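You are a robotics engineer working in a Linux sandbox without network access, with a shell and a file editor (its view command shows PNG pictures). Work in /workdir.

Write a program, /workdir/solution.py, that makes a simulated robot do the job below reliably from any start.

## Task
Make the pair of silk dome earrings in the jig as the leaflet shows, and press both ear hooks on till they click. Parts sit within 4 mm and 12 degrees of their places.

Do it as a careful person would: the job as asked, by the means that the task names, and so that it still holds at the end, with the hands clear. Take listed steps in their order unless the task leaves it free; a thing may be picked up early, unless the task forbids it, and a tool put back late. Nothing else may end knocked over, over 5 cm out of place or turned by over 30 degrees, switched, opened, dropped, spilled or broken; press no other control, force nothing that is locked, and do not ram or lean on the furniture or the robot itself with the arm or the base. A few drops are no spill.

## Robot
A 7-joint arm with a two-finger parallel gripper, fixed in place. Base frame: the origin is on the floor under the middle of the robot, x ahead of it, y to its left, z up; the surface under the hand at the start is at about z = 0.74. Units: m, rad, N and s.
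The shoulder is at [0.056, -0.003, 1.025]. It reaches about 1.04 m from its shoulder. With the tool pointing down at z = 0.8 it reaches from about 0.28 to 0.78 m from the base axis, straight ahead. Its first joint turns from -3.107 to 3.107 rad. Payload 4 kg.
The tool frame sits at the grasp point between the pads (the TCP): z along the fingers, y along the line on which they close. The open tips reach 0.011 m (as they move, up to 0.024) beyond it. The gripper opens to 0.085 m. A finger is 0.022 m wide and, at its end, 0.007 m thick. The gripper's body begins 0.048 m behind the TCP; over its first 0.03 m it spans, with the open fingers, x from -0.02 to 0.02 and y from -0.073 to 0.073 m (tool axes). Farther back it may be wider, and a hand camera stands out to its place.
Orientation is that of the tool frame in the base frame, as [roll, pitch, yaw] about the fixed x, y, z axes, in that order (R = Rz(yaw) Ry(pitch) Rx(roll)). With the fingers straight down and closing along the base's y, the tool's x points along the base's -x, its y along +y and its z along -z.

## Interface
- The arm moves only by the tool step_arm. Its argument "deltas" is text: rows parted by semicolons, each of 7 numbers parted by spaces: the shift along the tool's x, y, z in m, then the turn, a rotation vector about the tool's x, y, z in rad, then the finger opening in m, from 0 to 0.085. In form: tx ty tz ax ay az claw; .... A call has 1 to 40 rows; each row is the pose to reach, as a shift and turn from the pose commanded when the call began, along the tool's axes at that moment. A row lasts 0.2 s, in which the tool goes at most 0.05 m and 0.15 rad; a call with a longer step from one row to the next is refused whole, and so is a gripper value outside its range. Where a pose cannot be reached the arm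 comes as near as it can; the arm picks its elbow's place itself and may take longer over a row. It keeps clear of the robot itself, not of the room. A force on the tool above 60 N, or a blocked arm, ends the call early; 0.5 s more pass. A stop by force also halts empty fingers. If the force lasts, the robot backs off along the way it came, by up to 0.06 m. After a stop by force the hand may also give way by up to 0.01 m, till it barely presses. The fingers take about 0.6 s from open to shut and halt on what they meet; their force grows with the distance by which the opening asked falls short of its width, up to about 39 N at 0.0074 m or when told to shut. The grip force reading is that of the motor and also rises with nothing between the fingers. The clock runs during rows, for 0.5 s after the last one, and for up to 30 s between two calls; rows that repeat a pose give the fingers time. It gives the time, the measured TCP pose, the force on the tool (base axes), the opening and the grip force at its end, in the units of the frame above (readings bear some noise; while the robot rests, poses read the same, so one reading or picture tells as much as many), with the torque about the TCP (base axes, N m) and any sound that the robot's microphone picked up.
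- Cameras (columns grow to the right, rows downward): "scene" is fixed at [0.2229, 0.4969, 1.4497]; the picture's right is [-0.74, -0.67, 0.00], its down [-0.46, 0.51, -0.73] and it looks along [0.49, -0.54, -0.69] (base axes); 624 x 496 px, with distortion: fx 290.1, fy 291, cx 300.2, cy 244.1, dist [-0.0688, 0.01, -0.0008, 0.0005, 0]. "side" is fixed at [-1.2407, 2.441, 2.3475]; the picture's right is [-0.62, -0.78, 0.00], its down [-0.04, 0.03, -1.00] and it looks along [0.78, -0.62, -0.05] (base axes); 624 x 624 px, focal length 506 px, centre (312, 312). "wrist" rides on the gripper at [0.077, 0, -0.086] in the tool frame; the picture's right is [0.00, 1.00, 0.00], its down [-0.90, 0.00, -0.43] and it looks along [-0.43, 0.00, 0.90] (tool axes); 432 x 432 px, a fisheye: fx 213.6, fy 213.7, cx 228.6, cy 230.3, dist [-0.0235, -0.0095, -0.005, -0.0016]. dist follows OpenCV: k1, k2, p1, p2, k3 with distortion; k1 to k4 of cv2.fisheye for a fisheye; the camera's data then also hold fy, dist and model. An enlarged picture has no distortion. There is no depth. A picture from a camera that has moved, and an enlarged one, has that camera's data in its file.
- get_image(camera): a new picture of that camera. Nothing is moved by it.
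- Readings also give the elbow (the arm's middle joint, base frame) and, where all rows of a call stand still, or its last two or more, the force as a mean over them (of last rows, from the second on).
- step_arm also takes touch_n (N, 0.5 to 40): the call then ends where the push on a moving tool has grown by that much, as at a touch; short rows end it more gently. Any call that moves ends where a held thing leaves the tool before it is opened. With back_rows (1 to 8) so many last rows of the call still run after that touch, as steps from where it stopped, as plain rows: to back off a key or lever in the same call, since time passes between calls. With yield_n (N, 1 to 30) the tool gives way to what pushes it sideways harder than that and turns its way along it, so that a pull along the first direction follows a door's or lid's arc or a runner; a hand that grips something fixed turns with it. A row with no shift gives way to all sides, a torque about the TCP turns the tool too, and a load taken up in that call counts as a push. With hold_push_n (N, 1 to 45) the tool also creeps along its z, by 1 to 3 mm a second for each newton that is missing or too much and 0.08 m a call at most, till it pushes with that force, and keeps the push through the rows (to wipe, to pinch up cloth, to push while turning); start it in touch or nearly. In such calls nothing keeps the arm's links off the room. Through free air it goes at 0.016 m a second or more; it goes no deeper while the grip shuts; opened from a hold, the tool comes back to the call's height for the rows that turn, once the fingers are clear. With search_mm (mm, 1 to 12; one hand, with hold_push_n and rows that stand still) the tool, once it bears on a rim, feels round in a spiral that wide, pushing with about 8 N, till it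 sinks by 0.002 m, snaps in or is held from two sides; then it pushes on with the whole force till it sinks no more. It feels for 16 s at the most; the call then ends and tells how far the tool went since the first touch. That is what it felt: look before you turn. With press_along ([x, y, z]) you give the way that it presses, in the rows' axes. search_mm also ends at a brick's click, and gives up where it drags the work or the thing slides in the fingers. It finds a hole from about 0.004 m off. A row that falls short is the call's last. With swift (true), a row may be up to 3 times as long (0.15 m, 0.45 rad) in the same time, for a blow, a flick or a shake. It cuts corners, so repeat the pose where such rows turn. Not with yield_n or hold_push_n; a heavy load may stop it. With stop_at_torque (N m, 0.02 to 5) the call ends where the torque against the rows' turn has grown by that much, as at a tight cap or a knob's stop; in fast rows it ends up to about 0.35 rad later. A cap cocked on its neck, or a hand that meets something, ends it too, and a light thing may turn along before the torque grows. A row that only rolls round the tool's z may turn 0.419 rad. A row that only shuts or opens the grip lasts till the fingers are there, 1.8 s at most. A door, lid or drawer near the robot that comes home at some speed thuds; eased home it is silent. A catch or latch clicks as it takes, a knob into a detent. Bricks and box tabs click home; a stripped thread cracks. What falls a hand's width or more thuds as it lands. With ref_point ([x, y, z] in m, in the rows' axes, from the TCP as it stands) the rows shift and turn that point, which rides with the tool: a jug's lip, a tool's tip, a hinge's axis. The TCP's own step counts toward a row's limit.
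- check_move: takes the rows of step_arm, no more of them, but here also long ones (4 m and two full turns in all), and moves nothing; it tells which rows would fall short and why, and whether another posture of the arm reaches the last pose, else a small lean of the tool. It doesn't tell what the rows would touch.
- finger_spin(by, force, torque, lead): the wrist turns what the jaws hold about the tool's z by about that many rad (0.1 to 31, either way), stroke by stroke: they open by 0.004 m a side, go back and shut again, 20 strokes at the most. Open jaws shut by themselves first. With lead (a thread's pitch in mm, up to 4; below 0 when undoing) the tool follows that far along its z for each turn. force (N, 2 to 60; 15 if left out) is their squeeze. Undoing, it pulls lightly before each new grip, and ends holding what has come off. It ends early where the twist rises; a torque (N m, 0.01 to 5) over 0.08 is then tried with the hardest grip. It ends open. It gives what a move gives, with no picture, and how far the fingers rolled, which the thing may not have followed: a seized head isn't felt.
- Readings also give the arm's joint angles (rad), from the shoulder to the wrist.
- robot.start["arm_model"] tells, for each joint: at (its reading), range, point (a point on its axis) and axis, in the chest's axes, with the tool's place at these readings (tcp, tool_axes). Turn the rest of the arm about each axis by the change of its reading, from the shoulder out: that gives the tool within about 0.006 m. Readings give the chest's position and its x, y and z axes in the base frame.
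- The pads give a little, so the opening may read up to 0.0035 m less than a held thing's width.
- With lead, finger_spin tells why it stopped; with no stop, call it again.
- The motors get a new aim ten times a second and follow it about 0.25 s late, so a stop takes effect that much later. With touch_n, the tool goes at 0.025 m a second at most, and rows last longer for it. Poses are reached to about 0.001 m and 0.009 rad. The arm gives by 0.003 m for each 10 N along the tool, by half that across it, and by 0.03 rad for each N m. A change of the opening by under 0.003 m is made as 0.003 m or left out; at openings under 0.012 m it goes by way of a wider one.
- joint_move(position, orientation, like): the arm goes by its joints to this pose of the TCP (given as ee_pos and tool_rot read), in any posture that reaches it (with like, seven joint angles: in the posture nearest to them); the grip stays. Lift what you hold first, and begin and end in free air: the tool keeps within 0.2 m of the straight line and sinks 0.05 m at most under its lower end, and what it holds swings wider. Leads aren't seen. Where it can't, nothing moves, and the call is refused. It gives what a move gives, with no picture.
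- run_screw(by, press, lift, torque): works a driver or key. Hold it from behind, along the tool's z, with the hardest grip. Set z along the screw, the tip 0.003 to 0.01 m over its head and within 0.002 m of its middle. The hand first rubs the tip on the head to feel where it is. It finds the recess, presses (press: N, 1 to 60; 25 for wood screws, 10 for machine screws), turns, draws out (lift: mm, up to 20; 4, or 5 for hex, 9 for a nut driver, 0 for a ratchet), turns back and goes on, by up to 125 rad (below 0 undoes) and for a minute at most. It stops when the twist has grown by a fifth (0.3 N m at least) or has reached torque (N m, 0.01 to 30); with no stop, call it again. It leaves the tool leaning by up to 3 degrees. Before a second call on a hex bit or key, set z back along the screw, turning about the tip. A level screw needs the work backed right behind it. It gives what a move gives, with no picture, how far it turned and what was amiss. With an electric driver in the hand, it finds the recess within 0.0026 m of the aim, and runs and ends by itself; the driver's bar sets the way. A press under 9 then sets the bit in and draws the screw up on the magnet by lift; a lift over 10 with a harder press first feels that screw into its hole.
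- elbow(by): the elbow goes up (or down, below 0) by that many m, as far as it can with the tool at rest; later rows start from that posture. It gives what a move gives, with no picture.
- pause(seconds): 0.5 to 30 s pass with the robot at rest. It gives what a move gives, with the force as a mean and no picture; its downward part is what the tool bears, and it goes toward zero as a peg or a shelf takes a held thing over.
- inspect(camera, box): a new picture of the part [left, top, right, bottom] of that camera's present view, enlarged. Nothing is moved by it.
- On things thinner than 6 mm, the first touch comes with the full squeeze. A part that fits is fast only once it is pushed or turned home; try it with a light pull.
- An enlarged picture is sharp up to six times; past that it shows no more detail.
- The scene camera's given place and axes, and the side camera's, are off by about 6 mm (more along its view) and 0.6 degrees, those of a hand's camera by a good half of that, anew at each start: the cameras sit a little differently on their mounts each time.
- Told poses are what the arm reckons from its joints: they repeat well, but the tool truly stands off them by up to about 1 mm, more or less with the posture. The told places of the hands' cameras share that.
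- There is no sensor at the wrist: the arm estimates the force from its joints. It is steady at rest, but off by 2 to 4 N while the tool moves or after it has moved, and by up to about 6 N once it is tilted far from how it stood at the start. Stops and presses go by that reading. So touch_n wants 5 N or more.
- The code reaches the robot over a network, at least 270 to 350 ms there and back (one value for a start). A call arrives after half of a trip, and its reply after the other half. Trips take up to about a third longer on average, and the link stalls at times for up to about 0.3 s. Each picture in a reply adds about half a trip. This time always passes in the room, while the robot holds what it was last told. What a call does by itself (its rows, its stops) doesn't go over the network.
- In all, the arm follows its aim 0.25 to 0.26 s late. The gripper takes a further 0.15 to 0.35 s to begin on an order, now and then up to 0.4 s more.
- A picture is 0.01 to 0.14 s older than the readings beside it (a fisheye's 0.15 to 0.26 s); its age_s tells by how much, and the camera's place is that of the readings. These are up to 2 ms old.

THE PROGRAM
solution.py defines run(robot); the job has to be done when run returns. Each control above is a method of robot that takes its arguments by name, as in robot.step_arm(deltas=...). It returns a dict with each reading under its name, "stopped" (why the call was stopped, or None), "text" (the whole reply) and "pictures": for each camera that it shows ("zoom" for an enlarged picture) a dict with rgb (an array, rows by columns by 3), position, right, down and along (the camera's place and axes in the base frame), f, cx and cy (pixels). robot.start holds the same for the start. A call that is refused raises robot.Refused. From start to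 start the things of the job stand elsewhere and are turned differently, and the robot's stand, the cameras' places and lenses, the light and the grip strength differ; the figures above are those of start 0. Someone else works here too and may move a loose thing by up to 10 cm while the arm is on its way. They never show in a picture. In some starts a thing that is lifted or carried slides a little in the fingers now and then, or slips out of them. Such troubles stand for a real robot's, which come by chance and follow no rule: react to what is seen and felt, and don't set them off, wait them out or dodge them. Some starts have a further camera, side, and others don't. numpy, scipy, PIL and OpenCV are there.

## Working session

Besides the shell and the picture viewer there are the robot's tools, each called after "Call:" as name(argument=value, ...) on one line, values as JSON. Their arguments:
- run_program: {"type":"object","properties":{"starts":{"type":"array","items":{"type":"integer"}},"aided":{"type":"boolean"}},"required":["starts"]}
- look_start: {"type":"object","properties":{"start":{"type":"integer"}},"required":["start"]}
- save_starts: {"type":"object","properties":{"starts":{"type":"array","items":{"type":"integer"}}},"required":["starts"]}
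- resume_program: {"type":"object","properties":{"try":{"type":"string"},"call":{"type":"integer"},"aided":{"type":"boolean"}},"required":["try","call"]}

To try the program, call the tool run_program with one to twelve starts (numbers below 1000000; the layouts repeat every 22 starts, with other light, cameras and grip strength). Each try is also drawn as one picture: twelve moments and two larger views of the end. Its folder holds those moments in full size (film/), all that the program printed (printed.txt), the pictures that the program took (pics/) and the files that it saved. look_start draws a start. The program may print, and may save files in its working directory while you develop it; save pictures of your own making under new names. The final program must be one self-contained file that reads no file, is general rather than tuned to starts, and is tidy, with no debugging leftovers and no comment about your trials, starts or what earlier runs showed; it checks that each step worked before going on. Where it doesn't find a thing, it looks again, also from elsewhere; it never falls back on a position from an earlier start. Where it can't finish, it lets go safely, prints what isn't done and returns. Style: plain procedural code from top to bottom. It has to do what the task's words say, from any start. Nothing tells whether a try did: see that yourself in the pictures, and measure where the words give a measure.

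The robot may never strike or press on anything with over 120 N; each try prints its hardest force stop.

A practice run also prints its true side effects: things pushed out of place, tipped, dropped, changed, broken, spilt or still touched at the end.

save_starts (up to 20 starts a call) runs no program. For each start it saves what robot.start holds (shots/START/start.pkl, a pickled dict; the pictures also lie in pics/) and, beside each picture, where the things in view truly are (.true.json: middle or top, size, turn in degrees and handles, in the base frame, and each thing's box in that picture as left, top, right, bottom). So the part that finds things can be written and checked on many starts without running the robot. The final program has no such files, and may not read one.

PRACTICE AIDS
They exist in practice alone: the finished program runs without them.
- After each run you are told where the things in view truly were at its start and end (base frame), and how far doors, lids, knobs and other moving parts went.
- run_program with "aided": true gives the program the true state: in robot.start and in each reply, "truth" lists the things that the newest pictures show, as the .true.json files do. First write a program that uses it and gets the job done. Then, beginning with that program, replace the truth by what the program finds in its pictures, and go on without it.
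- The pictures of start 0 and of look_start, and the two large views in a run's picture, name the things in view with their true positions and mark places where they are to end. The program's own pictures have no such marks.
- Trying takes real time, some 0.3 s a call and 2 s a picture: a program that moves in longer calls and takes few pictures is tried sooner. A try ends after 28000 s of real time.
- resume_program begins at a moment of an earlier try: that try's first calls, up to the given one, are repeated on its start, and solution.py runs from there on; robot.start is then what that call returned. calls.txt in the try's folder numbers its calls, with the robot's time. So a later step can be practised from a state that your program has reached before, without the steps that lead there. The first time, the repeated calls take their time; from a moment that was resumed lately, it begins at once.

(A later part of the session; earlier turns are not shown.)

```bash
cd /workdir; cat dev/src/10_head.py dev/src/15_parts.py dev/src/20_arm.py
```

```text
"""Makes the pair of silk dome earrings: pins, domes, spacers, beads and ear hooks, in that order.

Everything is found with the wrist camera. Parts are located by fitting their outlines to pairs of
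enlarged pictures, grasps and paths are checked against a simple model of hand and table, and every
step is looked at before the next one begins.
"""
from types import SimpleNamespace

import cv2
import numpy as np
from scipy import ndimage
from scipy.optimize import least_squares
from scipy.spatial.transform import Rotation

MM = 0.001
UP = np.array([0.0, 0.0, 1.0])

S = SimpleNamespace()  # what is known of the robot and the table; filled in by run()


class Setback(Exception):
    """A step did not work out and has to be tried again."""


# ---------------------------------------------------------------- geometry

def unit(v):
    return np.asarray(v, float) / max(np.linalg.norm(v), 1e-12)


def turn(vector):
    return Rotation.from_rotvec(vector).as_matrix()


def turn_vector(R):
    return Rotation.from_matrix(R).as_rotvec()


def about_z(angle):
    c, s = np.cos(angle), np.sin(angle)
    return np.array([[c, -s, 0], [s, c, 0], [0, 0, 1]])


def about_y(angle):
    c, s = np.cos(angle), np.sin(angle)
    return np.array([[c, 0, s], [0, 1, 0], [-s, 0, c]])


def wrap(angle):
    return (angle + np.pi) % (2 * np.pi) - np.pi


def heading(v):
    return np.arctan2(v[1], v[0])


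def angle_between(a, b):
    return np.arctan2(np.linalg.norm(np.cross(a, b)), np.dot(a, b))


def shortest_turn(a, b):
    """Rotation vector that takes direction a to direction b."""
    axis = np.cross(a, b)
    if np.linalg.norm(axis) < 1e-9:
        axis = np.cross(a, [0.6, 0.8, 0.1])
    return unit(axis) * angle_between(a, b)


def flat_distance(a, b):
    return np.hypot(a[0] - b[0], a[1] - b[1])


def hand(side, tilt=0.0, roll=0.0):
    """Tool orientation with the camera towards heading `side`; a positive tilt lifts the camera."""
    return about_z(side) @ about_y(-tilt) @ turn([roll, 0, 0]) @ np.diag([1.0, -1.0, -1.0])


# ---------------------------------------------------------------- the things
# A part's frame has its origin in the middle of the foot and z along the pin. Profiles are in mm.

def rings(*profile):
    """Points on a body of revolution, from (height, radius) pairs."""
    angles = np.linspace(0, 2 * np.pi, 32, endpoint=False)
    return MM * np.array([(r * np.cos(a), r * np.sin(a), h) for h, r in profile for a in angles])


def balls(points, radius):
    """Spheres (x, y, z, radius) round the points."""
    return np.c_[points, np.full(len(points), radius * MM)]


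def on_axis(*heights):
    return MM * np.outer(heights, UP)


def block(half_x, half_y, *heights):
    return MM * np.array([(x, y, z) for x in (-half_x, half_x) for y in (-half_y, half_y) for z in heights])


def shaft(bottom):
    return rings((bottom, 1.15), (61.5, 1.15), (64, 0.1))


BOARD_HALF = np.array([0.12, 0.26])
BOARD_THICKNESS = 11 * MM
LEAFLET_LEAN = np.radians(27)
JIG_HALF = MM * np.array([75, 32, 11.5])
HOLES = MM * np.array([(-40, 0, 23), (40, 0, 23)])
HOLE_DEPTH = 11 * MM
HOOK_WIRE = MM * np.array([(0, 0, h) for h in (16, 17.5, 19, 20.5, 22)]
                          + [(4.6 - 4.6 * np.cos(a), 0, 23.6 + 4.6 * np.sin(a)) for a in np.linspace(0, np.pi, 7)]
                          + [(9.2, 0, h) for h in (22, 20.5, 19, 17.5)])
DOME_ARC = np.linspace(0.08, 1.5, 9)


def grip(height, width, depth, squeeze):
    """Where a thing is held, its width there, how far the tips reach past that, and the opening to ask for."""
    return SimpleNamespace(height=height * MM, width=width * MM, depth=depth * MM, squeeze=squeeze * MM)


# For each kind: its height, the height of its thickest piece, its seat above the pin's foot, its grip,
# its outlines by colour, its gold wire if it has one, and spheres that fill it.
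KINDS = {
    "jig": SimpleNamespace(
        colour="light", height=23 * MM, middle=11.5 * MM, seat=None, grip=grip(7, 64, 5, 0), wire=None,
        outlines=[("light", [block(70, 27.2, 23)]), ("light", [block(70, 27.2, 13.5, 23)]),
                  ("dark", [block(74.8, 31.5, 1, 13.5)]), ("dark", [rings((0, 4.3)) + hole for hole in HOLES])],
        spheres=balls(np.vstack([block(x, y, 6, 17) for x in (14, 41, 69) for y in (9, 26)]), 6)),
    "pin": SimpleNamespace(
        colour="gold", height=64 * MM, middle=24 * MM, seat=0.0, grip=grip(26, 8.2, 7, 0), wire=None,
        outlines=[("gold", [rings((16.5, 3), (29.7, 4)), shaft(29.7)])],
        spheres=np.vstack([balls(on_axis(4.4, 11, 19, 26), 4.4), balls(on_axis(34, 41, 48, 55, 62.5), 1.5)])),
    "dome": SimpleNamespace(
        colour="teal", height=20.3 * MM, middle=9 * MM, seat=13 * MM, grip=grip(5, 36, 3.6, 29), wire=rings((18.1, 8.6)),
        outlines=[("teal", [rings(*zip(3 + 17.3 * np.sin(DOME_ARC), 17.75 * np.cos(DOME_ARC)))])],
        spheres=np.vstack([balls(on_axis(10.2), 10.2), balls(rings((11, 6.5))[2::4], 7.3), balls(rings((6, 12))[::4], 6)])),
    "spacer": SimpleNamespace(
        colour="gold", height=8 * MM, middle=4 * MM, seat=33 * MM, grip=grip(4, 13.7, 2.7, 6), wire=None,
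        outlines=[("studded", [rings((0, 5.3), (3, 6.4), (5.5, 6.4), (8, 6.1))])],
        spheres=balls(rings((4, 3))[::4], 4)),
    "bead": SimpleNamespace(
        colour="blue", height=14 * MM, middle=7 * MM, seat=41 * MM, grip=grip(7, 16.5, 5.5, 11), wire=None,
        outlines=[("blue", [rings((0, 5), (1.2, 7), (3.5, 8), (7, 8.4), (10.5, 8), (12.8, 7), (14, 5))])],
        spheres=balls(rings((7, 1.4))[::4], 7)),
    "hook": SimpleNamespace(
        colour="gold", height=29 * MM, middle=6.5 * MM, seat=55 * MM, grip=grip(7.2, 13, 5, 0), wire=HOOK_WIRE,
        outlines=[("gold", [rings((0, 4.9), (1.5, 6.25), (10.6, 6.25), (13.5, 3))])],
        spheres=np.vstack([balls(on_axis(6.3), 6.3), balls(HOOK_WIRE[1::2], 0.6)])),
}
ORDER = ("pin", "dome", "spacer", "bead", "hook")
REVERSIBLE = ("spacer", "bead")
HOOK_FLAT = np.pi / 8  # the hook's barrel has eight flats, the first at this angle from its wire
FINGER_GAP = 9 * MM
RELEASE_GAP = 15 * MM


def pose(kind, c, R):
    return SimpleNamespace(kind=kind, c=c, R=R)


def placed(points, part):
    return points @ part.R.T + part.c


def with_axis(axis):
    """A frame whose z is the axis and whose y is level."""
    return about_z(heading(axis)) @ about_y(angle_between(axis, UP))


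def reversed_part(part):
    return pose(part.kind, placed(KINDS[part.kind].height * UP, part), part.R @ about_y(np.pi))


def moved(part, change, pivot):
    """The part shifted by change[:3] and turned by change[3:] about the point of its axis at height `pivot`."""
    R = turn(change[3:]) @ part.R
    return pose(part.kind, part.c + change[:3] + pivot * (part.R[:, 2] - R[:, 2]), R)


def in_tool(part, p, R):
    return pose(part.kind, R.T @ (part.c - p), R.T @ part.R)


def in_room(held):
    return pose(held.kind, S.p + S.R @ held.c, S.R @ held.R)

# ---------------------------------------------------------------- the arm and what it must not touch

def measure_arm(start):
    """Shoulder and link lengths, from the arm model."""
    model = start["arm_model"]
    points = np.array(model["point"])
    S.shoulder = np.array(start["chest position"]) + [points[0, 0], points[0, 1], points[1, 2]]
    S.upper_arm = np.linalg.norm(points[3] - points[1])
    S.forearm = np.linalg.norm(points[5] - points[3])
    S.hand_length = np.linalg.norm(np.array(model["tcp"]) - points[5])


def wrist_reach(p, R):
    return p - S.hand_length * R[:, 2] - S.shoulder


def joints_for(p, R):
    """Joint angles of the elbow-up posture that comes nearest to a tool pose."""
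    w, a, b = wrist_reach(p, R), S.upper_arm, S.forearm
    elbow = np.arccos(np.clip((w @ w - a * a - b * b) / (2 * a * b), -1, 1))
    lift = np.arctan2(np.hypot(w[0], w[1]), w[2]) - np.arctan2(b * np.sin(elbow), a + b * np.cos(elbow))
    M = (about_z(heading(w)) @ about_y(lift + elbow)).T @ R @ about_z(np.pi)
    return np.array([heading(w), lift, 0.0, elbow, -np.arctan2(M[1, 2], M[0, 2]),
                     np.arccos(np.clip(M[2, 2], -1, 1)), -np.arctan2(M[2, 1], -M[2, 0])])


def pose_for(q):
    """The tool pose at these joint angles."""
    upper, fore = about_z(q[0]) @ about_y(q[1]), about_z(q[0]) @ about_y(q[1] + q[3])
    R = fore @ about_z(-q[4]) @ about_y(q[5]) @ about_z(np.pi - q[6])
    return S.shoulder + S.upper_arm * upper[:, 2] + S.forearm * fore[:, 2] + S.hand_length * R[:, 2], R


def reachable(p, R, slack=0.0):
    """Whether the pose is well inside the arm's range; slack from 0 to 1 gives up the reserve."""
    q = joints_for(p, R)
    reach = np.linalg.norm(wrist_reach(p, R))
    return (0.29 - 0.02 * slack < reach < S.upper_arm + S.forearm - 0.022 + 0.012 * slack
            and abs(q[4]) < 1.7 + 0.5 * slack and 0.3 - 0.15 * slack < q[5] < 1.92 + 0.08 * slack
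            and abs(q[6]) < 2.8 + 0.15 * slack)


def tip_reach(opening):
    """How far the finger tips lie beyond the TCP; they swing on an arc."""
    return np.sqrt(0.0571 ** 2 - (opening / 2 - 0.0049) ** 2) - 0.0330


def grid(xs, ys, zs, radius):
    return [(x, y, z, radius) for x in xs for y in ys for z in zs]


def hand_spheres(opening):
    """The hand as spheres (x, y, z, radius) in the tool frame."""
    tip, half, spheres = tip_reach(opening), opening / 2, []
    for s in (1, -1):
        pad = s * (half + np.array([0, 0.0035, 0.007]))
        spheres += grid(np.linspace(-0.011, 0.011, 7), pad, [tip], 0)
        spheres += grid([-0.011, 0, 0.011], pad[::2], tip - np.array([0.004, 0.008, 0.014, 0.022]), 0)
        spheres += grid([-0.007, 0.007], [s * (half + 0.009)], tip - np.array([0.014, 0.024]), 0.006)
        spheres += grid([0], [s * (half + 0.014)], [tip - 0.04], 0.016)
        spheres += grid([0], [s * (0.04 + 0.3 * half)], [-0.045, -0.07], 0.02)
    spheres += grid([0], [0], [-0.09, -0.12], 0.043) + grid([0], [0], [-0.16, -0.21, -0.26, -0.31], 0.05)
    spheres += grid([0.082], [0], [-0.097], 0.022) + grid([0.058], [-0.028, 0, 0.028], [-0.16], 0.026)
    spheres += grid([-0.047], [-0.015, 0.015], [-0.095, -0.115], 0.017)
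    return np.array(spheres)


def solid(centre, half=(0, 0, 0), R=np.eye(3), radius=0.0):
    """An obstacle: a box with rounded edges."""
    return np.r_[centre, half, R.ravel(), radius]


def distances(points, solids):
    """Distance of every point from every solid."""
    solids = np.asarray(solids)
    axes = solids[:, 6:15].reshape(-1, 3, 3)
    q = np.abs((points[None] - solids[:, None, :3]) @ axes) - solids[:, None, 3:6]
    return np.linalg.norm(np.maximum(q, 0), axis=2) + np.minimum(q.max(axis=2), 0) - solids[:, 15:]


def clearance(p, R, spheres, solids):
    return (distances(spheres[:, :3] @ R.T + p, solids) - spheres[:, 3]).min()


def placed_spheres(part):
    spheres = KINDS[part.kind].spheres
    return np.c_[placed(spheres[:, :3], part), spheres[:, 3]]


def moving_spheres():
    """The hand together with what it holds."""
    return np.vstack([hand_spheres(S.width)] + ([placed_spheres(S.held)] if S.held else []))


# ---------------------------------------------------------------- moving

def note(reply):
    S.p = np.array(reply["ee_pos"], float)
    S.R = Rotation.from_euler("xyz", reply["tool_rot"]).as_matrix()
    S.width = reply["grip_width"]
    S.clicks += any(row.startswith("heard") and ("snap" in row or "click" in row) for row in reply["text"].split("\n"))
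    return reply


def lean_and_side(R):
    lean = shortest_turn(-UP, R[:, 2])
    return lean, heading(turn(-lean) @ R[:, 0])


def wrist_swing(p0, R0, p1, R1):
    """The turn about the vertical between two poses that keeps the last joint inside its range."""
    q = joints_for(p1, R1) - joints_for(p0, R0)
    return q[0] + q[6] + wrap(lean_and_side(R1)[1] - lean_and_side(R0)[1] - q[0] - q[6])


def line(p0, R0, p1, R1, step):
    """Poses on the straight way to a goal, at most `step` apart."""
    (lean0, side0), (lean1, _) = lean_and_side(R0), lean_and_side(R1)
    swing = wrist_swing(p0, R0, p1, R1)
    count = max(np.linalg.norm(p1 - p0) / step, (abs(swing) + np.linalg.norm(lean1 - lean0)) / 0.14, 1)
    return [(p0 + f * (p1 - p0), turn(lean0 + f * (lean1 - lean0)) @ hand(side0 + f * swing))
            for f in np.linspace(0, 1, int(np.ceil(count)) + 1)[1:]]


def curve(p0, R0, p1, R1, step):
    """Poses on the way to a goal on which all joints turn evenly."""
    def poses(count):
        return [pose_for(q) for q in np.linspace(joints_for(p0, R0), joints_for(p1, R1), count + 1)]

    rough = poses(20)
    longest = max(max(np.linalg.norm(b[0] - a[0]) / step, np.linalg.norm(turn_vector(a[1].T @ b[1])) / 0.135)
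                  for a, b in zip(rough, rough[1:]))
    return poses(int(20 * longest) + 1)[1:-1] + [(p1, R1)]


def follow(poses, **options):
    """Moves through the poses, one to a row, and returns the last reply."""
    p0, R0 = S.p, S.R
    for first in range(0, len(poses), 40):
        batch = poses[first:first + 40]
        rows = [np.r_[R0.T @ (p - p0), turn_vector(R0.T @ R), S.opening] for p, R in batch]
        text = "; ".join(" ".join(f"{v:.5f}" for v in row) for row in rows)
        reply = note(S.robot.step_arm(deltas=text, **options))
        p0, R0 = batch[-1]
        if reply["stopped"] or np.linalg.norm(S.p - p0) > 0.015:
            break
    return reply


def glide(p=None, R=None, step=0.04, rest=0, **options):
    """Moves straight to a pose and rests there for some rows."""
    poses = line(S.p, S.R, S.p if p is None else p, S.R if R is None else R, step)
    return follow(poses + poses[-1:] * rest, **options)


def set_fingers(opening):
    S.opening = float(np.clip(opening, 0, 0.085))
    for _ in range(3):
        if not glide(rest=2)["stopped"]:
            break


def swing_to(p, R):
    """Goes to a pose in free air by the joints, into the elbow-up posture."""
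    note(S.robot.joint_move(position=p.tolist(), orientation=Rotation.from_matrix(R).as_euler("xyz").tolist(),
                            like=joints_for(p, R).tolist()))


def within_reach(p, R):
    """The point, drawn towards the robot or pushed away from it until the arm reaches it."""
    for _ in range(40):
        w = wrist_reach(p, R)
        if 0.31 < np.linalg.norm(w) < S.upper_arm + S.forearm - 0.025:
            break
        p = p + 0.005 * unit([w[0], w[1], 0]) * (1 if np.linalg.norm(w) < 0.5 else -1)
    return p


def routes(p0, R0, p1, R1):
    """Ways to a pose as lists of legs (shape, position, orientation), the most direct first."""
    yield [(line, p1, R1)]
    for z in max(p0[2], p1[2]) + np.array([0, 0.02, 0.045, 0.08, 0.13]):
        rise, over = within_reach(np.r_[p0[:2], z], R0), within_reach(np.r_[p1[:2], z], R1)
        for shape in (line, curve):
            yield [(line, rise, R0), (shape, over, R1), (line, p1, R1)]


def trace(route, step):
    """The poses along a route, with a short rest at each corner."""
    poses = [(S.p, S.R)]
    for shape, p, R in route:
        if np.linalg.norm(p - poses[-1][0]) > 1e-6 or not np.allclose(R, poses[-1][1]):
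            poses += poses[-1:] * 2 * (len(poses) > 1) + shape(*poses[-1], p, R, step)
    return poses[1:] or poses


def free_route(p, R):
    """The most direct route on which the arm stays in its range and the hand keeps its distance, or None."""
    spheres, solids = moving_spheres(), obstacles()
    ends = [(end, clearance(*end, spheres, solids) - 0.002) for end in ((S.p, S.R), (p, R))]
    cramped = not reachable(S.p, S.R, 1)

    def free(q, Q):
        away = [np.linalg.norm(q - end[0]) + 0.05 * np.linalg.norm(Q - end[1]) for end, _ in ends]
        margin = min(0.012, *(room + 0.3 * max(d - 0.05, 0) for (_, room), d in zip(ends, away)))
        return (reachable(q, Q, 1) or cramped and away[0] < 0.12) and clearance(q, Q, spheres, solids) > margin

    return next((route for route in routes(S.p, S.R, p, R) if all(free(*at) for at in trace(route, 0.008))), None)


def travel(p, R, rest=0):
    """Goes to a pose by a free route."""
    for _ in range(3):
        route = free_route(p, R)
        if route is None:
            raise Setback("there is no free way")
        poses = trace(route, 0.03 if S.held else 0.045)
        reply = follow(poses + poses[-1:] * rest)
        if not check_hold(reply):
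            break
    if np.linalg.norm(S.p - p) > 0.008 or np.linalg.norm(S.R - R) > 0.1:
        raise Setback("the arm did not arrive")
```

```bash
cd /workdir; cat dev/src/30_camera.py dev/src/40_vision.py
```

```text
# ---------------------------------------------------------------- taking pictures

def camera_axes(picture):
    axes = np.column_stack([picture["right"], picture["down"], picture["along"]])
    return Rotation.from_matrix(axes).as_matrix()


def measure_camera(start):
    """The wrist camera's lens and its told place on the hand."""
    picture = start["pictures"]["wrist"]
    S.lens = picture
    S.mount_p = S.R.T @ (np.array(picture["position"]) - S.p)
    S.mount_R = S.R.T @ camera_axes(picture)
    S.mount_error = np.zeros(6)


def camera_pose(view, error=None):
    """Place and axes of the camera for a view, corrected for the error of its mount."""
    error = S.mount_error if error is None else error
    axes = view.R @ S.mount_R
    return view.p + view.R @ S.mount_p + axes @ error[:3], axes @ turn(error[3:])


def project(view, points, error=None):
    position, axes = camera_pose(view, error)
    q = (np.atleast_2d(points) - position) @ axes
    lens = view.lens
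    if lens.get("model") != "fisheye":
        return q[:, :2] / q[:, 2:] * lens["f"] + [lens["cx"], lens["cy"]]
    radius = np.maximum(np.hypot(q[:, 0], q[:, 1]), 1e-9)
    angle = np.arctan2(radius, q[:, 2])
    bent = angle * np.polyval(list(lens["dist"])[::-1] + [1], angle ** 2)
    return q[:, :2] * (bent / radius)[:, None] * [lens["f"], lens["fy"]] + [lens["cx"], lens["cy"]]


def ray(view, pixel):
    """Origin and direction of the line of sight through a pixel of an enlarged view."""
    position, axes = camera_pose(view)
    lens = view.lens
    return position, unit(axes @ [pixel[0] - lens["cx"], pixel[1] - lens["cy"], lens["f"]])


def pixels_per_metre(view, point):
    position, axes = camera_pose(view)
    return view.lens["f"] / ((point - position) @ axes[:, 2])


def as_view(picture):
    """A picture with the tool pose it was taken from, which is also the newest known pose."""
    S.R = camera_axes(picture) @ S.mount_R.T
    S.p = np.array(picture["position"]) - S.R @ S.mount_p
    return SimpleNamespace(lens=picture, rgb=picture["rgb"].astype(np.float32), p=S.p, R=S.R,
                           width=S.width, maps={})


def wide_view():
    if S.width < 0.08:
        set_fingers(0.085)
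    return as_view(S.robot.get_image(camera="wrist")["pictures"]["wrist"])


def close_view(target, radius):
    """An enlarged picture of what lies within `radius` of a point."""
    here = SimpleNamespace(lens=S.lens, p=S.p, R=S.R)
    half = np.clip(1.05 * S.lens["f"] * radius / np.linalg.norm(target - camera_pose(here)[0]), 36, 130)
    size = np.array(S.lens["rgb"].shape[1::-1])
    centre = np.clip(project(here, target)[0], half, size - half)
    box = [int(v) for v in np.r_[centre - half, centre + half]]
    return as_view(S.robot.inspect(camera="wrist", box=box)["pictures"]["zoom"])


def viewpoints(target, R, distance, slant):
    """Two free tool positions from which the target is seen past the fingers, or None."""
    spheres, solids, found = moving_spheres(), obstacles(), []
    for side in (slant, -slant):
        sight = R @ unit([-0.9 * slant, side, 1])
        for d in np.arange(distance, distance + 0.11, 0.012):
            p = target - d * sight - R @ S.mount_p
            if reachable(p, R) and clearance(p, R, spheres, solids) > 0.016:
                found.append(p)
                break
        else:
            return None
    return sorted(found, key=lambda p: np.linalg.norm(p - S.p))


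def effort(p, R):
    """How much the hand has to turn to get to a pose."""
    return abs(wrist_swing(S.p, S.R, p, R)) + angle_between(S.R[:, 2], R[:, 2])


def handy_orientations(target, side):
    """Orientations to look from, the nearest to an upright hand at a heading first."""
    options = [(abs(offset) + 5 * tilt, hand(side + offset, tilt))
               for offset in np.radians(np.arange(-180, 180, 30)) for tilt in (0, 0.3, 0.55)]
    return [R for cost, R in sorted(options, key=lambda o: o[0] + 0.6 * abs(joints_for(target, o[1])[6]))]


def stereo_views(target, radius, distance=0.17, slant=0.4, orientations=None, aside=0.0):
    """Two enlarged pictures of a point from different sides; `aside` turns the hand from its present heading."""
    for R in orientations or handy_orientations(target, lean_and_side(S.R)[1] + aside):
        places = viewpoints(target, R, distance, slant)
        if places:
            views = []
            for p in places:
                travel(p, R, rest=3)
                views.append(close_view(target, radius))
            return views
    raise Setback("there is no place to look from")

# ---------------------------------------------------------------- colours and outlines

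ANY_WAY = np.diag([0.02, 0.02, 0.02, 1, 1, 1])


def tints(rgb):
    """Red over green and green over blue, on a log scale, and both zero on the board's grey mat."""
    level = np.log(rgb + 8)
    return level[..., 0] - level[..., 1] - S.cast[0], level[..., 1] - level[..., 2] - S.cast[1]


def colour_maps(rgb):
    """For each colour of the job, a map that goes from 0 outside to 1 inside."""
    smooth = cv2.GaussianBlur(rgb, (0, 0), 0.8)
    red, green = tints(smooth)
    bright = smooth > np.maximum(0.95 * smooth.max(axis=(0, 1)), 190)
    red = np.where(bright[..., 0], np.maximum(red, 0.1), red)
    maps = {"gold": np.minimum((green - red) / 0.5, (red + 0.35) / 0.2),
            "teal": np.minimum(-red / 0.7, (green + 0.55) / 0.2),
            "blue": -green / 0.7,
            "brown": red / 0.2}
    maps = {name: np.clip(values, 0, 1).astype(np.float32) for name, values in maps.items()}
    maps["light"] = np.log(smooth[..., 0] + 8) / 0.5
    maps["dark"] = -maps["light"]
    # A burnt-out patch that is bordered by gold is a glint on gold.
    glints, count = ndimage.label(bright[..., 1])
    borders = (cv2.dilate(glints.astype(np.float32), disc(3)).astype(int) * (glints == 0)).ravel()
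    beside = cv2.dilate(maps["gold"], disc(11)).ravel() > 0.5
    share = np.bincount(borders, beside, count + 1) / (np.bincount(borders, None, count + 1) + 4)
    share[0] = 0
    maps["gold"][cv2.dilate(share[glints], disc(3)) > 0.4] = 1
    return maps


def colour_map(view, colour):
    maps = view.maps
    if not maps:
        maps.update(colour_maps(view.rgb))
    if colour == "studded" and colour not in maps:  # gold, with the gaps that stones leave in it closed
        maps[colour] = cv2.morphologyEx(np.uint8(255 * maps["gold"]), cv2.MORPH_CLOSE, disc(61)) / np.float32(255)
    if colour == "wire" and colour not in maps:  # gold, or a thin streak of light
        streaks = cv2.morphologyEx(np.log(cv2.GaussianBlur(view.rgb, (0, 0), 0.8) + 40), cv2.MORPH_TOPHAT, disc(11))
        maps[colour] = np.maximum(maps["gold"], np.clip((streaks[..., 1:].max(axis=2) - 0.15) / 0.2, 0, 1))
    return maps[colour]


def sample(image, pixels):
    pixels = pixels.astype(np.float32)
    return cv2.remap(image, pixels[..., 0], pixels[..., 1], cv2.INTER_LINEAR)


def disc(diameter):
    return cv2.getStructuringElement(cv2.MORPH_ELLIPSE, (int(diameter) // 2 * 2 + 1,) * 2)


def outline(view, pieces, part):
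    """Points (in the part's frame) on the outline of convex pieces, and the outward normals in the picture."""
    hulls, points, normals, owner = [], [], [], []
    for index, piece in enumerate(pieces):
        pixels = project(view, placed(piece, part))
        loop = cv2.convexHull(pixels.astype(np.float32), returnPoints=False)[:, 0]
        loop = np.r_[loop, loop[0]]
        sides = np.diff(pixels[loop], axis=0)
        along = np.r_[0, np.cumsum(np.linalg.norm(sides, axis=1))]
        at = np.arange(0.5, along[-1], max(4.0, along[-1] / 120))
        tangents = sides[np.searchsorted(along, at) - 1]
        points.append(np.column_stack([np.interp(at, along, piece[loop, k]) for k in range(3)]))
        normals.append(tangents[:, ::-1] * [1, -1] / np.linalg.norm(tangents, axis=1)[:, None])
        owner.append(np.full(len(at), index))
        hulls.append(pixels[loop].astype(np.float32))
    points, normals, owner = np.vstack(points), np.vstack(normals), np.concatenate(owner)
    free = [all(cv2.pointPolygonTest(hull, tuple(pixel), True) < -1 for k, hull in enumerate(hulls) if k != own)
            for pixel, own in zip(project(view, placed(points, part)), owner)]
    return points[free], normals[free]


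def centre_line(view, wire, part):
    """The points of a wire and its normals in the picture."""
    tangents = np.gradient(project(view, placed(wire, part)), axis=0)
    return wire, tangents[:, ::-1] * [1, -1] / np.maximum(np.linalg.norm(tangents, axis=1), 1e-6)[:, None]


def seek(view, image, points, normals, part, reach, thin):
    """Looks along each normal for the nearest edge, or for the middle of a thin line."""
    pixels = project(view, placed(points, part))
    seen = np.all((pixels > 3) & (pixels < np.array(image.shape[::-1]) - 4), axis=1)
    points, normals, pixels = points[seen], normals[seen], pixels[seen]
    if not seen.any():
        return SimpleNamespace(view=view, points=points, normals=normals, pixels=pixels, shift=np.zeros(0), count=0)
    scale = pixels_per_metre(view, part.c)
    offsets = np.arange(-int(reach * scale) - 2, int(reach * scale) + 3, 1.0)

    def at(more):
        return sample(image, pixels[:, None] + (offsets + more)[:, None] * normals[:, None])

    flank = 1.2 * MM * scale
    response = (at(-1) + at(0) + at(1)) / 3 - np.maximum(at(-flank), at(flank)) if thin else at(-1.5) - at(1.5)
    weighted = np.tanh(response) * np.exp(-(offsets / offsets[-1]) ** 2)
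    best = np.argmax(weighted[:, 1:-1], axis=1) + 1
    before, peak, after = (response[np.arange(len(best)), best + k] for k in (-1, 0, 1))
    shift = offsets[best] + np.clip((after - before) / np.maximum(2 * (2 * peak - before - after), 1e-3), -1, 1)
    ok = peak > 0.2
    masked = thin & (np.maximum(at(-flank), at(flank))[:, len(offsets) // 2] > 0.6)
    return SimpleNamespace(view=view, points=points[ok], normals=normals[ok], count=np.sum(ok | ~masked), shift=shift[ok] / scale,
                           pixels=(pixels + shift[:, None] * normals)[ok])


def edges(views, shape, part, reach):
    """What the pictures show near the outline of a shape at the part's pose."""
    found = []
    for view in views:
        for colour, pieces in shape.outlines:
            found.append(seek(view, colour_map(view, colour), *outline(view, pieces, part), part, reach, False))
        if shape.wire is not None:
            image = colour_map(view, "wire" if part.kind == "hook" else "gold")
            found.append(seek(view, image, *centre_line(view, shape.wire, part), part, reach, True))
    return found


def misses(found, part, error=None):
    """Distances, in pixels, between found edges and the outline at a pose."""
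    return np.concatenate([np.sum((project(e.view, placed(e.points, part), error) - e.pixels) * e.normals, axis=1)
                           for e in found])


def fit(views, part, shape=None, reach=3 * MM, ways=ANY_WAY):
    """Fits a part's pose to pictures. Each row of `ways` is a shift and turn by which it may well be off.

    The result's `match` is the share of its outline that the pictures confirm.
    """
    shape = shape or KINDS[part.kind]
    amounts, ways = np.zeros(len(ways)), np.array(ways)
    for width in (reach, reach, max(reach / 2, MM), 1.2 * MM, 0.8 * MM):
        found = edges(views, shape, moved(part, amounts @ ways, shape.middle), width)
        if sum(len(e.points) for e in found) < 10:
            break
        soft = max(1.0, 0.25 * width * pixels_per_metre(views[0], part.c))

        def residuals(x):
            off = misses(found, moved(part, x @ ways, shape.middle)) / soft
            return np.r_[soft * np.sign(off) * np.sqrt(np.log1p(off ** 2)), 3 * x]

        amounts = least_squares(residuals, amounts, x_scale=0.1, max_nfev=8).x
    result = moved(part, amounts @ ways, shape.middle)
    found = edges(views, shape, result, 0.8 * MM)
    result.match = sum(np.exp(-(e.shift / (0.5 * MM)) ** 2).sum() for e in found) / max(sum(e.count for e in found), 1)
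    return result


def silhouette(view, part, grow):
    """The pixels that a part covers, with a border."""
    shape, mask = KINDS[part.kind], np.zeros(view.rgb.shape[:2], np.uint8)
    for piece in shape.outlines[0][1]:
        cv2.fillConvexPoly(mask, cv2.convexHull(project(view, placed(piece, part)).round().astype(np.int32)), 1)
    if shape.wire is not None:
        cv2.polylines(mask, [project(view, placed(shape.wire, part)).round().astype(np.int32)], False, 1, 3)
    return cv2.dilate(mask, disc(2 * grow * pixels_per_metre(view, part.c))) > 0


def explained(views, part):
    """The share of its colour, close round a part, that the part accounts for."""
    shares = []
    for view in views:
        colour = colour_map(view, KINDS[part.kind].colour)
        shares.append(colour[silhouette(view, part, 0.6 * MM)].sum() / (colour[silhouette(view, part, 3 * MM)].sum() + 1))
    return np.mean(shares)


def filled(views, part):
    """The share of a part's silhouette that has its colour."""
    return np.mean([colour_map(view, KINDS[part.kind].colour)[silhouette(view, part, 0)].sum()
                    / (silhouette(view, part, 0).sum() + 1) for view in views])


def crossing(rays):
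    """The point nearest to several lines of sight."""
    flats = [np.eye(3) - np.outer(d, d) for _, d in rays]
    return np.linalg.solve(sum(flats), sum(F @ origin for F, (origin, _) in zip(flats, rays)))


def core(view, colour, near, within):
    """The middle pixel of the thickest patch of a colour near a point, or None."""
    scale = pixels_per_metre(view, near)
    mask = cv2.morphologyEx((colour_map(view, colour) > 0.5).astype(np.uint8), cv2.MORPH_CLOSE, disc(2.5 * MM * scale))
    depth = cv2.distanceTransform(ndimage.binary_fill_holes(mask).astype(np.uint8), cv2.DIST_L2, 5) / scale
    peaks = np.argwhere((depth == ndimage.maximum_filter(depth, int(14 * MM * scale))) & (depth > 2.2 * MM))[:, ::-1]
    gaps = np.linalg.norm(peaks - project(view, near), axis=1)
    if not len(peaks) or gaps.min() > within * scale:
        return None
    column, row = peaks[np.argmin(gaps)]
    patches = ndimage.label(depth > 0.8 * depth[row, column])[0]
    return np.argwhere(patches == patches[row, column]).mean(axis=0)[::-1]


def wire_guesses(views, kind, middle):
    """Orientations of a pin or a hook at which its thin piece falls on something thin and gold."""
    marks = HOOK_WIRE if kind == "hook" else on_axis(*range(34, 64, 3))
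    headings = np.linspace(0, 2 * np.pi, 36, endpoint=False)
    axes = [about_z(a) @ about_y(lean) for lean in np.radians(np.arange(0, 121, 8)) for a in headings]
    options = np.array([R @ about_z(a) for R in axes for a in headings[::2 if kind == "hook" else 36]])
    points = (middle + (marks - KINDS[kind].middle * UP) @ options.transpose(0, 2, 1)).reshape(-1, 3)
    score = 0
    for view in views:
        scale = pixels_per_metre(view, middle)
        thin = cv2.morphologyEx(colour_map(view, "wire"), cv2.MORPH_TOPHAT, disc(5 * MM * scale))
        thin = cv2.GaussianBlur(cv2.dilate(thin, disc(1.5 * MM * scale)), (0, 0), MM * scale)
        score = score + sample(thin, project(view, points).reshape(len(options), -1, 2)).mean(axis=1)
    lying = np.abs(options[:, 2, 2]) < 0.15
    return options[np.r_[np.argsort(-score)[[0, 3, 12]], np.argmax(score * lying)]]


def fit_kind(views, kind, middle):
    """The best pose of a kind of part whose thickest piece is at a point."""
    def best(orientations, ways):
        tries = [fit(views, pose(kind, middle - KINDS[kind].middle * R[:, 2], R), ways=ways) for R in orientations]
        return max(tries, key=lambda part: part.match - 0.08 * (kind == "hook" and 0.2 < part.R[2, 2] < 0.95))

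    if kind in ("pin", "hook"):
        return best(wire_guesses(views, kind, middle), ANY_WAY)
    headings = np.radians([0, 45, 90, 135])
    if kind == "dome":
        return best([np.eye(3), about_y(np.pi)] + [about_z(2 * a) @ about_y(lean) for a in headings for lean in (0.6, 2.3)], ANY_WAY)
    # A round part most likely stands or lies flat; a leaning pose has to fit clearly better.
    standing = best([np.eye(3)], ANY_WAY[:3])
    lying = best([about_z(a) @ about_y(np.pi / 2) for a in headings], ANY_WAY[[0, 1, 2, 5]])
    flat = standing if standing.match > lying.match - 0.02 else lying
    leaning = best([flat.R] + [about_z(2 * a) @ about_y(0.7) for a in headings], ANY_WAY)
    return leaning if leaning.match > flat.match + 0.1 else flat


def recognise(views, colour, near, within=0.025):
    """The part of a colour that two pictures show near a point, or None."""
    cores = [core(view, colour, near, within) for view in views]
    if any(pixel is None for pixel in cores):
        return None
    middle = crossing([ray(view, pixel) for view, pixel in zip(views, cores)])
    tries = [fit_kind(views, kind, middle) for kind in ORDER if KINDS[kind].colour == colour]
    return max(tries, key=lambda part: part.match * explained(views, part) ** 2
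               - 0.04 * min(abs(height_above_ground(part)) / MM, 4))


def solve_mount(pairs, pins):
    """Finds the error of the camera's mount from pairs of pictures of one pin; returns the misfit left."""
    shape = KINDS["pin"]
    pin = pose("pin", np.mean([own.c for own in pins], axis=0), pins[0].R)
    pins = [pose("pin", own.c, turn(shortest_turn(pin.R[:, 2], own.R[:, 2])) @ pin.R) for own in pins]
    for _ in range(3):
        found = [e for views, own in zip(pairs, pins) for e in edges(views, shape, own, 1.5 * MM)]

        def residuals(x):
            return np.r_[misses(found, moved(pin, x[:6], 0), x[6:]), x[3:6] @ pin.R[:, 2], x[6:9] / 0.002, x[9:] / 0.003]

        x = least_squares(residuals, np.r_[np.zeros(6), S.mount_error], loss="soft_l1", x_scale=([MM] * 3 + [0.01] * 3) * 2).x
        pin, S.mount_error = moved(pin, x[:6], 0), x[6:]
        pins = [pin] * len(pairs)
    return max(np.linalg.norm(placed(0.04 * UP, fit(views, pin)) - placed(0.04 * UP, pin)) for views in pairs)
```

```bash
cd /workdir; cat dev/src/50_table.py dev/src/60_find.py
```

```text
# ---------------------------------------------------------------- what is on the table

def ground():
    """The table and the board."""
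    board = np.r_[S.board.c[:2], S.table_z]
    return [solid([0.7, 0, S.table_z - 0.1], [1, 1, 0.1]), solid(board, np.r_[BOARD_HALF + MM, BOARD_THICKNESS], S.board.R)]


def over_board(points, margin=0.0):
    return np.all(np.abs((points - S.board.c) @ S.board.R)[..., :2] < BOARD_HALF - margin, axis=-1)


def height_above_ground(part):
    return clearance(part.c, part.R, KINDS[part.kind].spheres, ground())


def middle_of(thing):
    return placed(KINDS[thing.kind].middle * UP, thing) if thing.kind else thing.c


def bulk(thing):
    """The solids that stand for a thing; one that is only known by its colour gets a generous column."""
    if thing.kind is None:
        radius, height = {"gold": (0.012, 0.045), "teal": (0.022, 0.0), "blue": (0.012, 0.0)}[thing.colour]
        return [solid(thing.c, [0, 0, height], radius=radius)]
    if thing.kind == "jig":
        return [solid(middle_of(thing), JIG_HALF, thing.R)]
    return [solid(sphere[:3], radius=sphere[3] + 0.5 * MM) for sphere in placed_spheres(thing)]


def assembled():
    return [part for station in S.stations for part in station.parts]


def obstacles(but=None):
    solids = ground() + S.stands + S.clutter + S.bumps
    if S.leaflet is not None:
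        face = S.leaflet.R @ about_y(LEAFLET_LEAN)
        solids.append(solid(S.leaflet.c + face @ [0.05, 0, 0.15], [0.05, S.leaflet.half, 0.15], face, 0.004))
    for thing in S.loose + assembled() + [S.jig]:
        if thing is not None and thing is not but:
            solids += bulk(thing)
    for station in S.stations:
        if station.doubt:  # it is not known what stands there
            solids.append(solid(placed(HOLES[station.hole] + 0.035 * UP, S.jig), [0, 0, 0.035], radius=0.016))
    return np.array(solids)


def clutter_round(views, part):
    """Solids for what both pictures show close to a part: other parts, and the little pegs on the mat."""
    middle = middle_of(part)
    level = S.table_z + 3 * MM + BOARD_THICKNESS * over_board(middle)
    steps = np.arange(-0.036, 0.036, 0.5 * MM)
    points = np.stack(np.meshgrid(middle[0] + steps, middle[1] + steps, [level], indexing="ij"), axis=-1)[:, :, 0]
    tall, low, hidden = [], [], []
    for view in views:
        pixels = project(view, points.reshape(-1, 3)).reshape(points.shape[:2] + (2,))
        colours = np.max([colour_map(view, colour) for colour in ("gold", "teal", "blue")], axis=0)
        hidden.append(sample(np.float32(silhouette(view, part, (3 if part.kind == "dome" else 1.5) * MM)), pixels) > 0.5)
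        tall.append((sample(colours, pixels) > 0.8) & ~hidden[-1])
        low.append((sample(colour_map(view, "brown"), pixels) > 0.75) & over_board(points, 0.008) & ~hidden[-1])
    solids = []
    for seen, height, least in ((tall, 0.014, 60), (low, 2.5 * MM, 6)):
        labels, count = ndimage.label(np.all(np.logical_or(seen, hidden), axis=0) & np.any(seen, axis=0))
        for patch in (points[labels == k] for k in range(1, count + 1)):
            if len(patch) >= least:
                centre, size, angle = cv2.minAreaRect(patch[:, :2].astype(np.float32))
                solids.append(solid(np.r_[centre, level], np.r_[np.divide(size, 2), height], about_z(np.radians(angle))))
    return solids


def plan_view(view, z, cell):
    """A wide view redrawn as seen from straight above: the points of a level, their pixels, and which are seen."""
    xs, ys = np.arange(0.28, 1.0, cell), np.arange(-0.6, 0.6, cell)
    points = np.stack(np.meshgrid(xs, ys, [z], indexing="ij"), axis=-1)[:, :, 0]
    position, axes = camera_pose(view)
    sight = points - position
    in_tool = sight @ view.R
    seen = ((sight @ axes[:, 2] > 0.52 * np.linalg.norm(sight, axis=2)) & (in_tool[..., 0] > -0.63 * in_tool[..., 2]))
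    pixels = np.full(points.shape[:2] + (2,), -9.0)
    pixels[seen] = project(view, points[seen])
    return points, pixels, seen & np.all((pixels > 1) & (pixels < np.array(view.rgb.shape[1::-1]) - 2), axis=2)


def grey_patches(view, z, cell):
    """The points of each large patch that is not wood: the mat, the leaflet, the floor."""
    points, pixels, seen = plan_view(view, z, cell)
    rgb = sample(view.rgb, pixels)
    red = tints(cv2.GaussianBlur(rgb, (0, 0), 1))[0]
    levels = np.clip(128 + 600 * red[seen], 0, 255).astype(np.uint8)
    limit = (cv2.threshold(levels, 0, 255, cv2.THRESH_OTSU)[0] - 128) / 600
    grey = seen & (red < limit) & (rgb[..., 0] > 0.45 * np.median(rgb[seen, 0]))
    labels, count = ndimage.label(ndimage.binary_opening(grey, disc(0.01 / cell)))
    return [points[labels == k] for k in range(1, count + 1) if np.sum(labels == k) * cell ** 2 > 0.002]


def fullest_stretch(values, half):
    """The middle of the stretch of a given half length that holds most values, and how many it holds."""
    values = np.sort(values)
    middles = np.arange(values[0], values[-1], 0.5 * MM)
    counts = np.searchsorted(values, middles + half) - np.searchsorted(values, middles - half)
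    counts = ndimage.gaussian_filter1d(counts.astype(float), 6)
    return middles[counts.argmax()], counts.max()


def find_board(view):
    """Looks for the board in a wide view, and takes its mat as the measure of grey."""
    cell = 2 * MM
    for patch in grey_patches(view, S.table_z + BOARD_THICKNESS, cell):
        options = [about_z(angle) for angle in np.radians(np.arange(-30, 30, 0.25))]
        fits = np.array([[fullest_stretch(patch @ R[:, k], BOARD_HALF[k] - 3 * MM) for k in (0, 1)] for R in options])
        best = fits[:, :, 1].sum(axis=1).argmax()
        inside = fits[best, :, 1].min()
        if inside * cell ** 2 > 0.75 * 4 * np.prod(BOARD_HALF) and inside > 0.85 * len(patch):
            S.board = SimpleNamespace(c=options[best] @ np.r_[fits[best, :, 0], S.table_z], R=options[best])
            S.cast = S.cast + np.median(tints(sample(view.rgb, project(view, patch[::20])[None])), axis=(1, 2))
            return True
    return False


def find_leaflet(views):
    """Fits a line to the foot of the leaflet, which stands behind the board."""
    feet = []
    for view in views:
        for patch in grey_patches(view, S.table_z, 2 * MM):
            behind = patch[((patch - S.board.c) @ S.board.R)[:, 0] > BOARD_HALF[0] + 0.012]
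            if len(behind) > 0.8 * len(patch):
                feet += [behind[behind[:, 1] == y][0] for y in np.unique(behind[:, 1])]
    S.leaflet = None
    if len(feet) > 40:
        feet = np.array(feet)
        options = [(angle, level) for angle in np.radians(np.arange(-20, 20, 0.5))
                   for level in np.percentile(feet @ about_z(angle)[:, 0], np.arange(2, 50, 3))]
        near = [np.abs(feet @ about_z(angle)[:, 0] - level) < 0.004 for angle, level in options]
        best = np.argmax(np.sum(near, axis=1))
        R = about_z(options[best][0])
        foot = feet[near[best]] @ R
        ends = np.percentile(foot[:, 1], [0.5, 99.5])
        S.leaflet = SimpleNamespace(c=R @ [np.median(foot[:, 0]), ends.mean(), S.table_z], R=R, half=np.ptp(ends) / 2)


def hidden_by_leaflet(view, points):
    """Which points of the table a camera cannot see because the leaflet is in the way."""
    if S.leaflet is None:
        return np.zeros(points.shape[:-1], bool)
    face = S.leaflet.R @ about_y(LEAFLET_LEAN)
    eye, ends = (camera_pose(view)[0] - S.leaflet.c) @ face, (points - S.leaflet.c) @ face + [0.006, 0, 0]
    share = eye[0] / (eye[0] - np.maximum(ends[..., 0], 0))
    return (ends[..., 0] > 0) & (np.abs(eye[1] + share * (ends[..., 1] - eye[1])) < S.leaflet.half + 0.04)


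def spot_jig(view):
    """Where a wide view shows two dark holes in a dark frame, and how clearly."""
    cell = 2 * MM
    points, pixels, seen = plan_view(view, S.table_z + 0.028, cell)
    marks = cv2.morphologyEx(sample(colour_map(view, "light"), pixels), cv2.MORPH_BLACKHAT, disc(0.022 / cell))
    silk = sample(cv2.dilate(colour_map(view, "teal") + colour_map(view, "blue"), disc(5)), pixels) > 0.4
    marks = np.minimum(marks, 1.2) * (seen & ~silk & ~hidden_by_leaflet(view, points))
    marks = cv2.dilate(marks, disc(3))
    offsets = np.stack(np.meshgrid(*[np.arange(-44, 45) * cell] * 2, [0], indexing="ij"), axis=-1)[:, :, 0]
    best = None
    for angle in np.radians(np.arange(0, 180, 4)):
        local = np.abs(offsets @ about_z(angle))
        edge = np.max(local[..., :2] - JIG_HALF[:2], axis=2)
        from_hole = np.hypot(local[..., 0] - HOLES[1, 0], local[..., 1])
        frame, holes, plate = np.abs(edge) < 3 * MM, from_hole < 4 * MM, (edge < -0.01) & (from_hole > 0.011)
        score = cv2.filter2D(marks, -1, frame / frame.sum() + 0.5 * holes / holes.sum() - 2 * plate / plate.sum())
        if best is None or score.max() > best.match:
            middle = points.reshape(-1, 3)[score.argmax()]
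            best = SimpleNamespace(kind="jig", c=middle - KINDS["jig"].height * UP, R=about_z(angle), match=score.max())
    return best


def find_hole(views, near):
    """The middle of the mouth of an empty hole of the jig near a point, or None."""
    rays = []
    for view in views:
        scale = pixels_per_metre(view, near)
        light = colour_map(view, "light")
        dark = cv2.GaussianBlur(cv2.morphologyEx(light, cv2.MORPH_BLACKHAT, np.ones((int(0.014 * scale),) * 2)),
                                (0, 0), 1.5 * MM * scale)
        pixels = np.stack(np.meshgrid(*map(np.arange, dark.shape[::-1])), axis=-1)
        dark[np.linalg.norm(pixels - project(view, near), axis=2) > 0.013 * scale] = 0
        if dark.max() < 0.6:
            return None
        patches = ndimage.label(dark > 0.4 * dark.max())[0]
        rays.append(ray(view, pixels[patches == patches.flat[dark.argmax()]].mean(axis=0)))
    return crossing(rays)


def fit_jig(views, rough):
    """The jig's pose from two enlarged pictures, or None; it may lean on the edge of the board."""
    holes = [find_hole(views, point) for point in placed(HOLES, rough)]
    if any(hole is None for hole in holes) or abs(np.linalg.norm(holes[1] - holes[0]) - 0.08) > 0.003:
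        return None
    level = turn(shortest_turn(rough.R[:, 0], holes[1] - holes[0])) @ rough.R
    rolled = [level @ turn([roll, 0, 0]) for roll in np.radians(np.arange(-21, 22, 7))]
    tries = [fit(views, pose("jig", np.mean(holes, axis=0) - R @ HOLES.mean(axis=0), R), reach=1.5 * MM) for R in rolled]
    return max(tries, key=lambda jig: jig.match)


def spot_parts(view):
    """Gold, teal and blue patches in a wide view: things of which only the colour and a line of sight are known."""
    cell, eye = 1.5 * MM, camera_pose(view)[0]
    points, pixels, seen = plan_view(view, S.table_z + 0.019, cell)
    seen &= ~hidden_by_leaflet(view, points) & (np.linalg.norm(points - eye, axis=2) < 0.36)
    seen &= sample(view.rgb[..., 1] + view.rgb[..., 2], pixels) > 20
    spots = []
    for colour, size in (("gold", 3 * MM), ("teal", 8 * MM), ("blue", 4 * MM)):
        strength = cv2.GaussianBlur(sample(colour_map(view, colour), pixels) * seen, (0, 0), size / cell)
        peaks = (strength == cv2.dilate(strength, disc(6 * size / cell))) & (strength > 0.45)
        spots += [SimpleNamespace(kind=None, colour=colour, c=point, eye=eye) for point in points[peaks]]
    return spots


def same_thing(part, thing):
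    """Whether a known part accounts for another part, or for a patch of colour."""
    if thing.kind is not None:
        return np.linalg.norm(middle_of(part) - middle_of(thing)) < 0.008
    shape = KINDS[part.kind]
    aside = np.cross(placed(shape.spheres[:, :3], part) - thing.eye, unit(thing.c - thing.eye))
    return thing.colour == shape.colour and np.min(np.linalg.norm(aside, axis=1) - shape.spheres[:, 3]) < 0.005

# ---------------------------------------------------------------- finding things

def view_from_above(y):
    """A wide view of the whole work place."""
    p, R = np.array([0.47, y, S.table_z + 0.29]), hand(0, 0.25)
    if S.board is None:
        swing_to(p, R)
        glide(rest=1)
    else:
        travel(p, R, rest=2)
    return wide_view()


def get_bearings():
    """Finds the board, the leaflet and roughly the jig, and then the loose parts."""
    for y in (0, 0.18, -0.18):
        S.overview = view_from_above(y)
        if find_board(S.overview):
            break
    else:
        raise Setback("the board is not to be seen")
    find_leaflet([S.overview])
    S.jig = spot_jig(S.overview)
    survey()


def survey(wide=False):
    """Looks over the board, or with `wide` over all the table within reach, and lists the loose things."""
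    rows = [(-0.24, 0.0)] * wide + [(-0.07, 0.0), (0.1, 0.15)]
    columns = np.arange(-2, 3) * 0.2 if wide else np.arange(-1, 2) * 0.2
    if S.p[1] > S.board.c[1]:
        columns = columns[::-1]
    spots, S.survey = [], []
    for row, (ahead, tilt) in enumerate(rows):
        for left in columns[::(-1) ** row]:
            R = hand(0, tilt)
            p = within_reach(S.board.c + S.board.R @ [ahead, left, 0.23] - R @ S.mount_p, R)
            while clearance(p, R, moving_spheres(), obstacles()) < 0.02 and p[2] < S.table_z + 0.25:
                p = within_reach(p + [-0.01, 0, 0.01], R)
            travel(p, R, rest=2)
            S.survey.append(wide_view())
            spots += spot_parts(S.survey[-1])
    S.loose = [part for part in S.loose if part.kind and any(same_thing(part, spot) for spot in spots)]
    for spot in sorted(spots, key=lambda spot: flat_distance(spot.c, spot.eye)):
        if not any(same_thing(thing, spot) if thing.kind else thing.colour == spot.colour
                   and flat_distance(thing.c, spot.c) < 0.014 for thing in S.loose + assembled()):
            S.loose.append(spot)


def without(things, thing):
    return [other for other in things if other is not thing]


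def look_at(thing):
    """Looks closely at a loose thing and puts what it turns out to be in its place; returns that, or None."""
    colour, near = KINDS[thing.kind].colour if thing.kind else thing.colour, middle_of(thing)
    try:
        for aside in (0, 1.6):
            views = stereo_views(near, 0.045, aside=aside)
            part = recognise(views, colour, near)
            if part is not None and part.match > 0.6 or all(core(view, colour, near, 0.025) is None for view in views):
                break
    finally:
        S.loose = without(S.loose, thing)
    if part is None or part.match < 0.45 or any(same_thing(other, part) for other in assembled()):
        return None
    S.loose = [other for other in S.loose if not same_thing(part, other)] + [part]
    gap = height_above_ground(part)
    if S.calibrated and abs(gap) < 2.5 * MM:
        S.table_z += gap
    if part.kind == "pin" and part.R[2, 2] > 0.9 and abs(gap) < 0.015:
        S.stands = [stand for stand in S.stands if flat_distance(stand, part.c) > 0.02]
        S.stands.append(solid(part.c, [0.016, 0.016, 0.008], S.board.R))
    S.clutter = clutter_round(views, part)
    return part


def find(kind):
    """A loose part of a kind, just measured."""
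    for wide in (False, True, None):
        while True:
            options = [thing for thing in S.loose if thing.kind == kind or not thing.kind and thing.colour == KINDS[kind].colour]
            if not options:
                break
            part = look_at(min(options, key=lambda thing: (thing.kind is None, thing.c[0])))
            if part is not None and part.kind == kind:
                return part
        if wide is not None:
            survey(wide)
    raise Setback(f"no {kind} is to be seen")


def calibrate():
    """Measures how the camera really sits on the hand, by looking at a pin from all round."""
    pin, pairs, pins = find("pin"), [], []
    middle = placed(KINDS["pin"].height / 2 * UP, pin)
    stances = [(-2.1, 0), (-0.9, 0.45), (0.3, -0.3), (1.5, 0.45), (2.1, 0)]
    for side, tilt in stances[::-1 if joints_for(S.p, S.R)[6] < 0 else 1]:
        R = hand(heading(middle) + side, tilt)
        if viewpoints(middle, R, 0.16, 0.4):
            views = stereo_views(middle, 0.035, 0.16, orientations=[R])
            seen = recognise(views, "gold", middle_of(pin))
            if seen is not None and seen.kind == "pin" and seen.match > 0.55:
                pairs.append(views)
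                pins.append(seen)
    if len(pairs) < 3 or solve_mount(pairs, pins) > 2.2 * MM:
        S.mount_error = np.zeros(6)
        raise Setback("the camera could not be calibrated")
    gap = height_above_ground(fit([view for views in pairs for view in views], pins[0], reach=0.008))
    S.table_z += gap * (abs(gap) < 0.008)
    find_board(S.overview)
    find_leaflet([S.overview] + S.survey)
    S.calibrated = True


def locate_jig():
    """Measures the jig's pose, first where it was last seen and then wherever a wide view shows it."""
    for y in (None, 0, 0.18, -0.18):
        rough = S.jig if y is None else spot_jig(view_from_above(y))
        if rough is None:
            continue
        if S.jig is not None and rough.R[:, 0] @ S.jig.R[:, 0] < 0:
            rough.R = rough.R @ about_z(np.pi)
        views = stereo_views(middle_of(rough), 0.1, 0.23, 0.33)
        jig = fit(views, fit(views, rough, reach=0.008)) if assembled() else fit_jig(views, rough)
        if jig is not None and jig.match > 0.35:
            update_jig(jig)
            return
    raise Setback("the jig is not to be seen")


def carry_along(parts, old, new):
    """Moves parts, in the mind, together with a thing that was thought to be at one pose and is at another."""
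    for part, own in [(part, in_tool(part, old.c, old.R)) for part in parts]:
        part.c, part.R = placed(own.c, new), new.R @ own.R


def update_jig(jig):
    carry_along(assembled(), S.jig, jig)
    S.jig = jig
```

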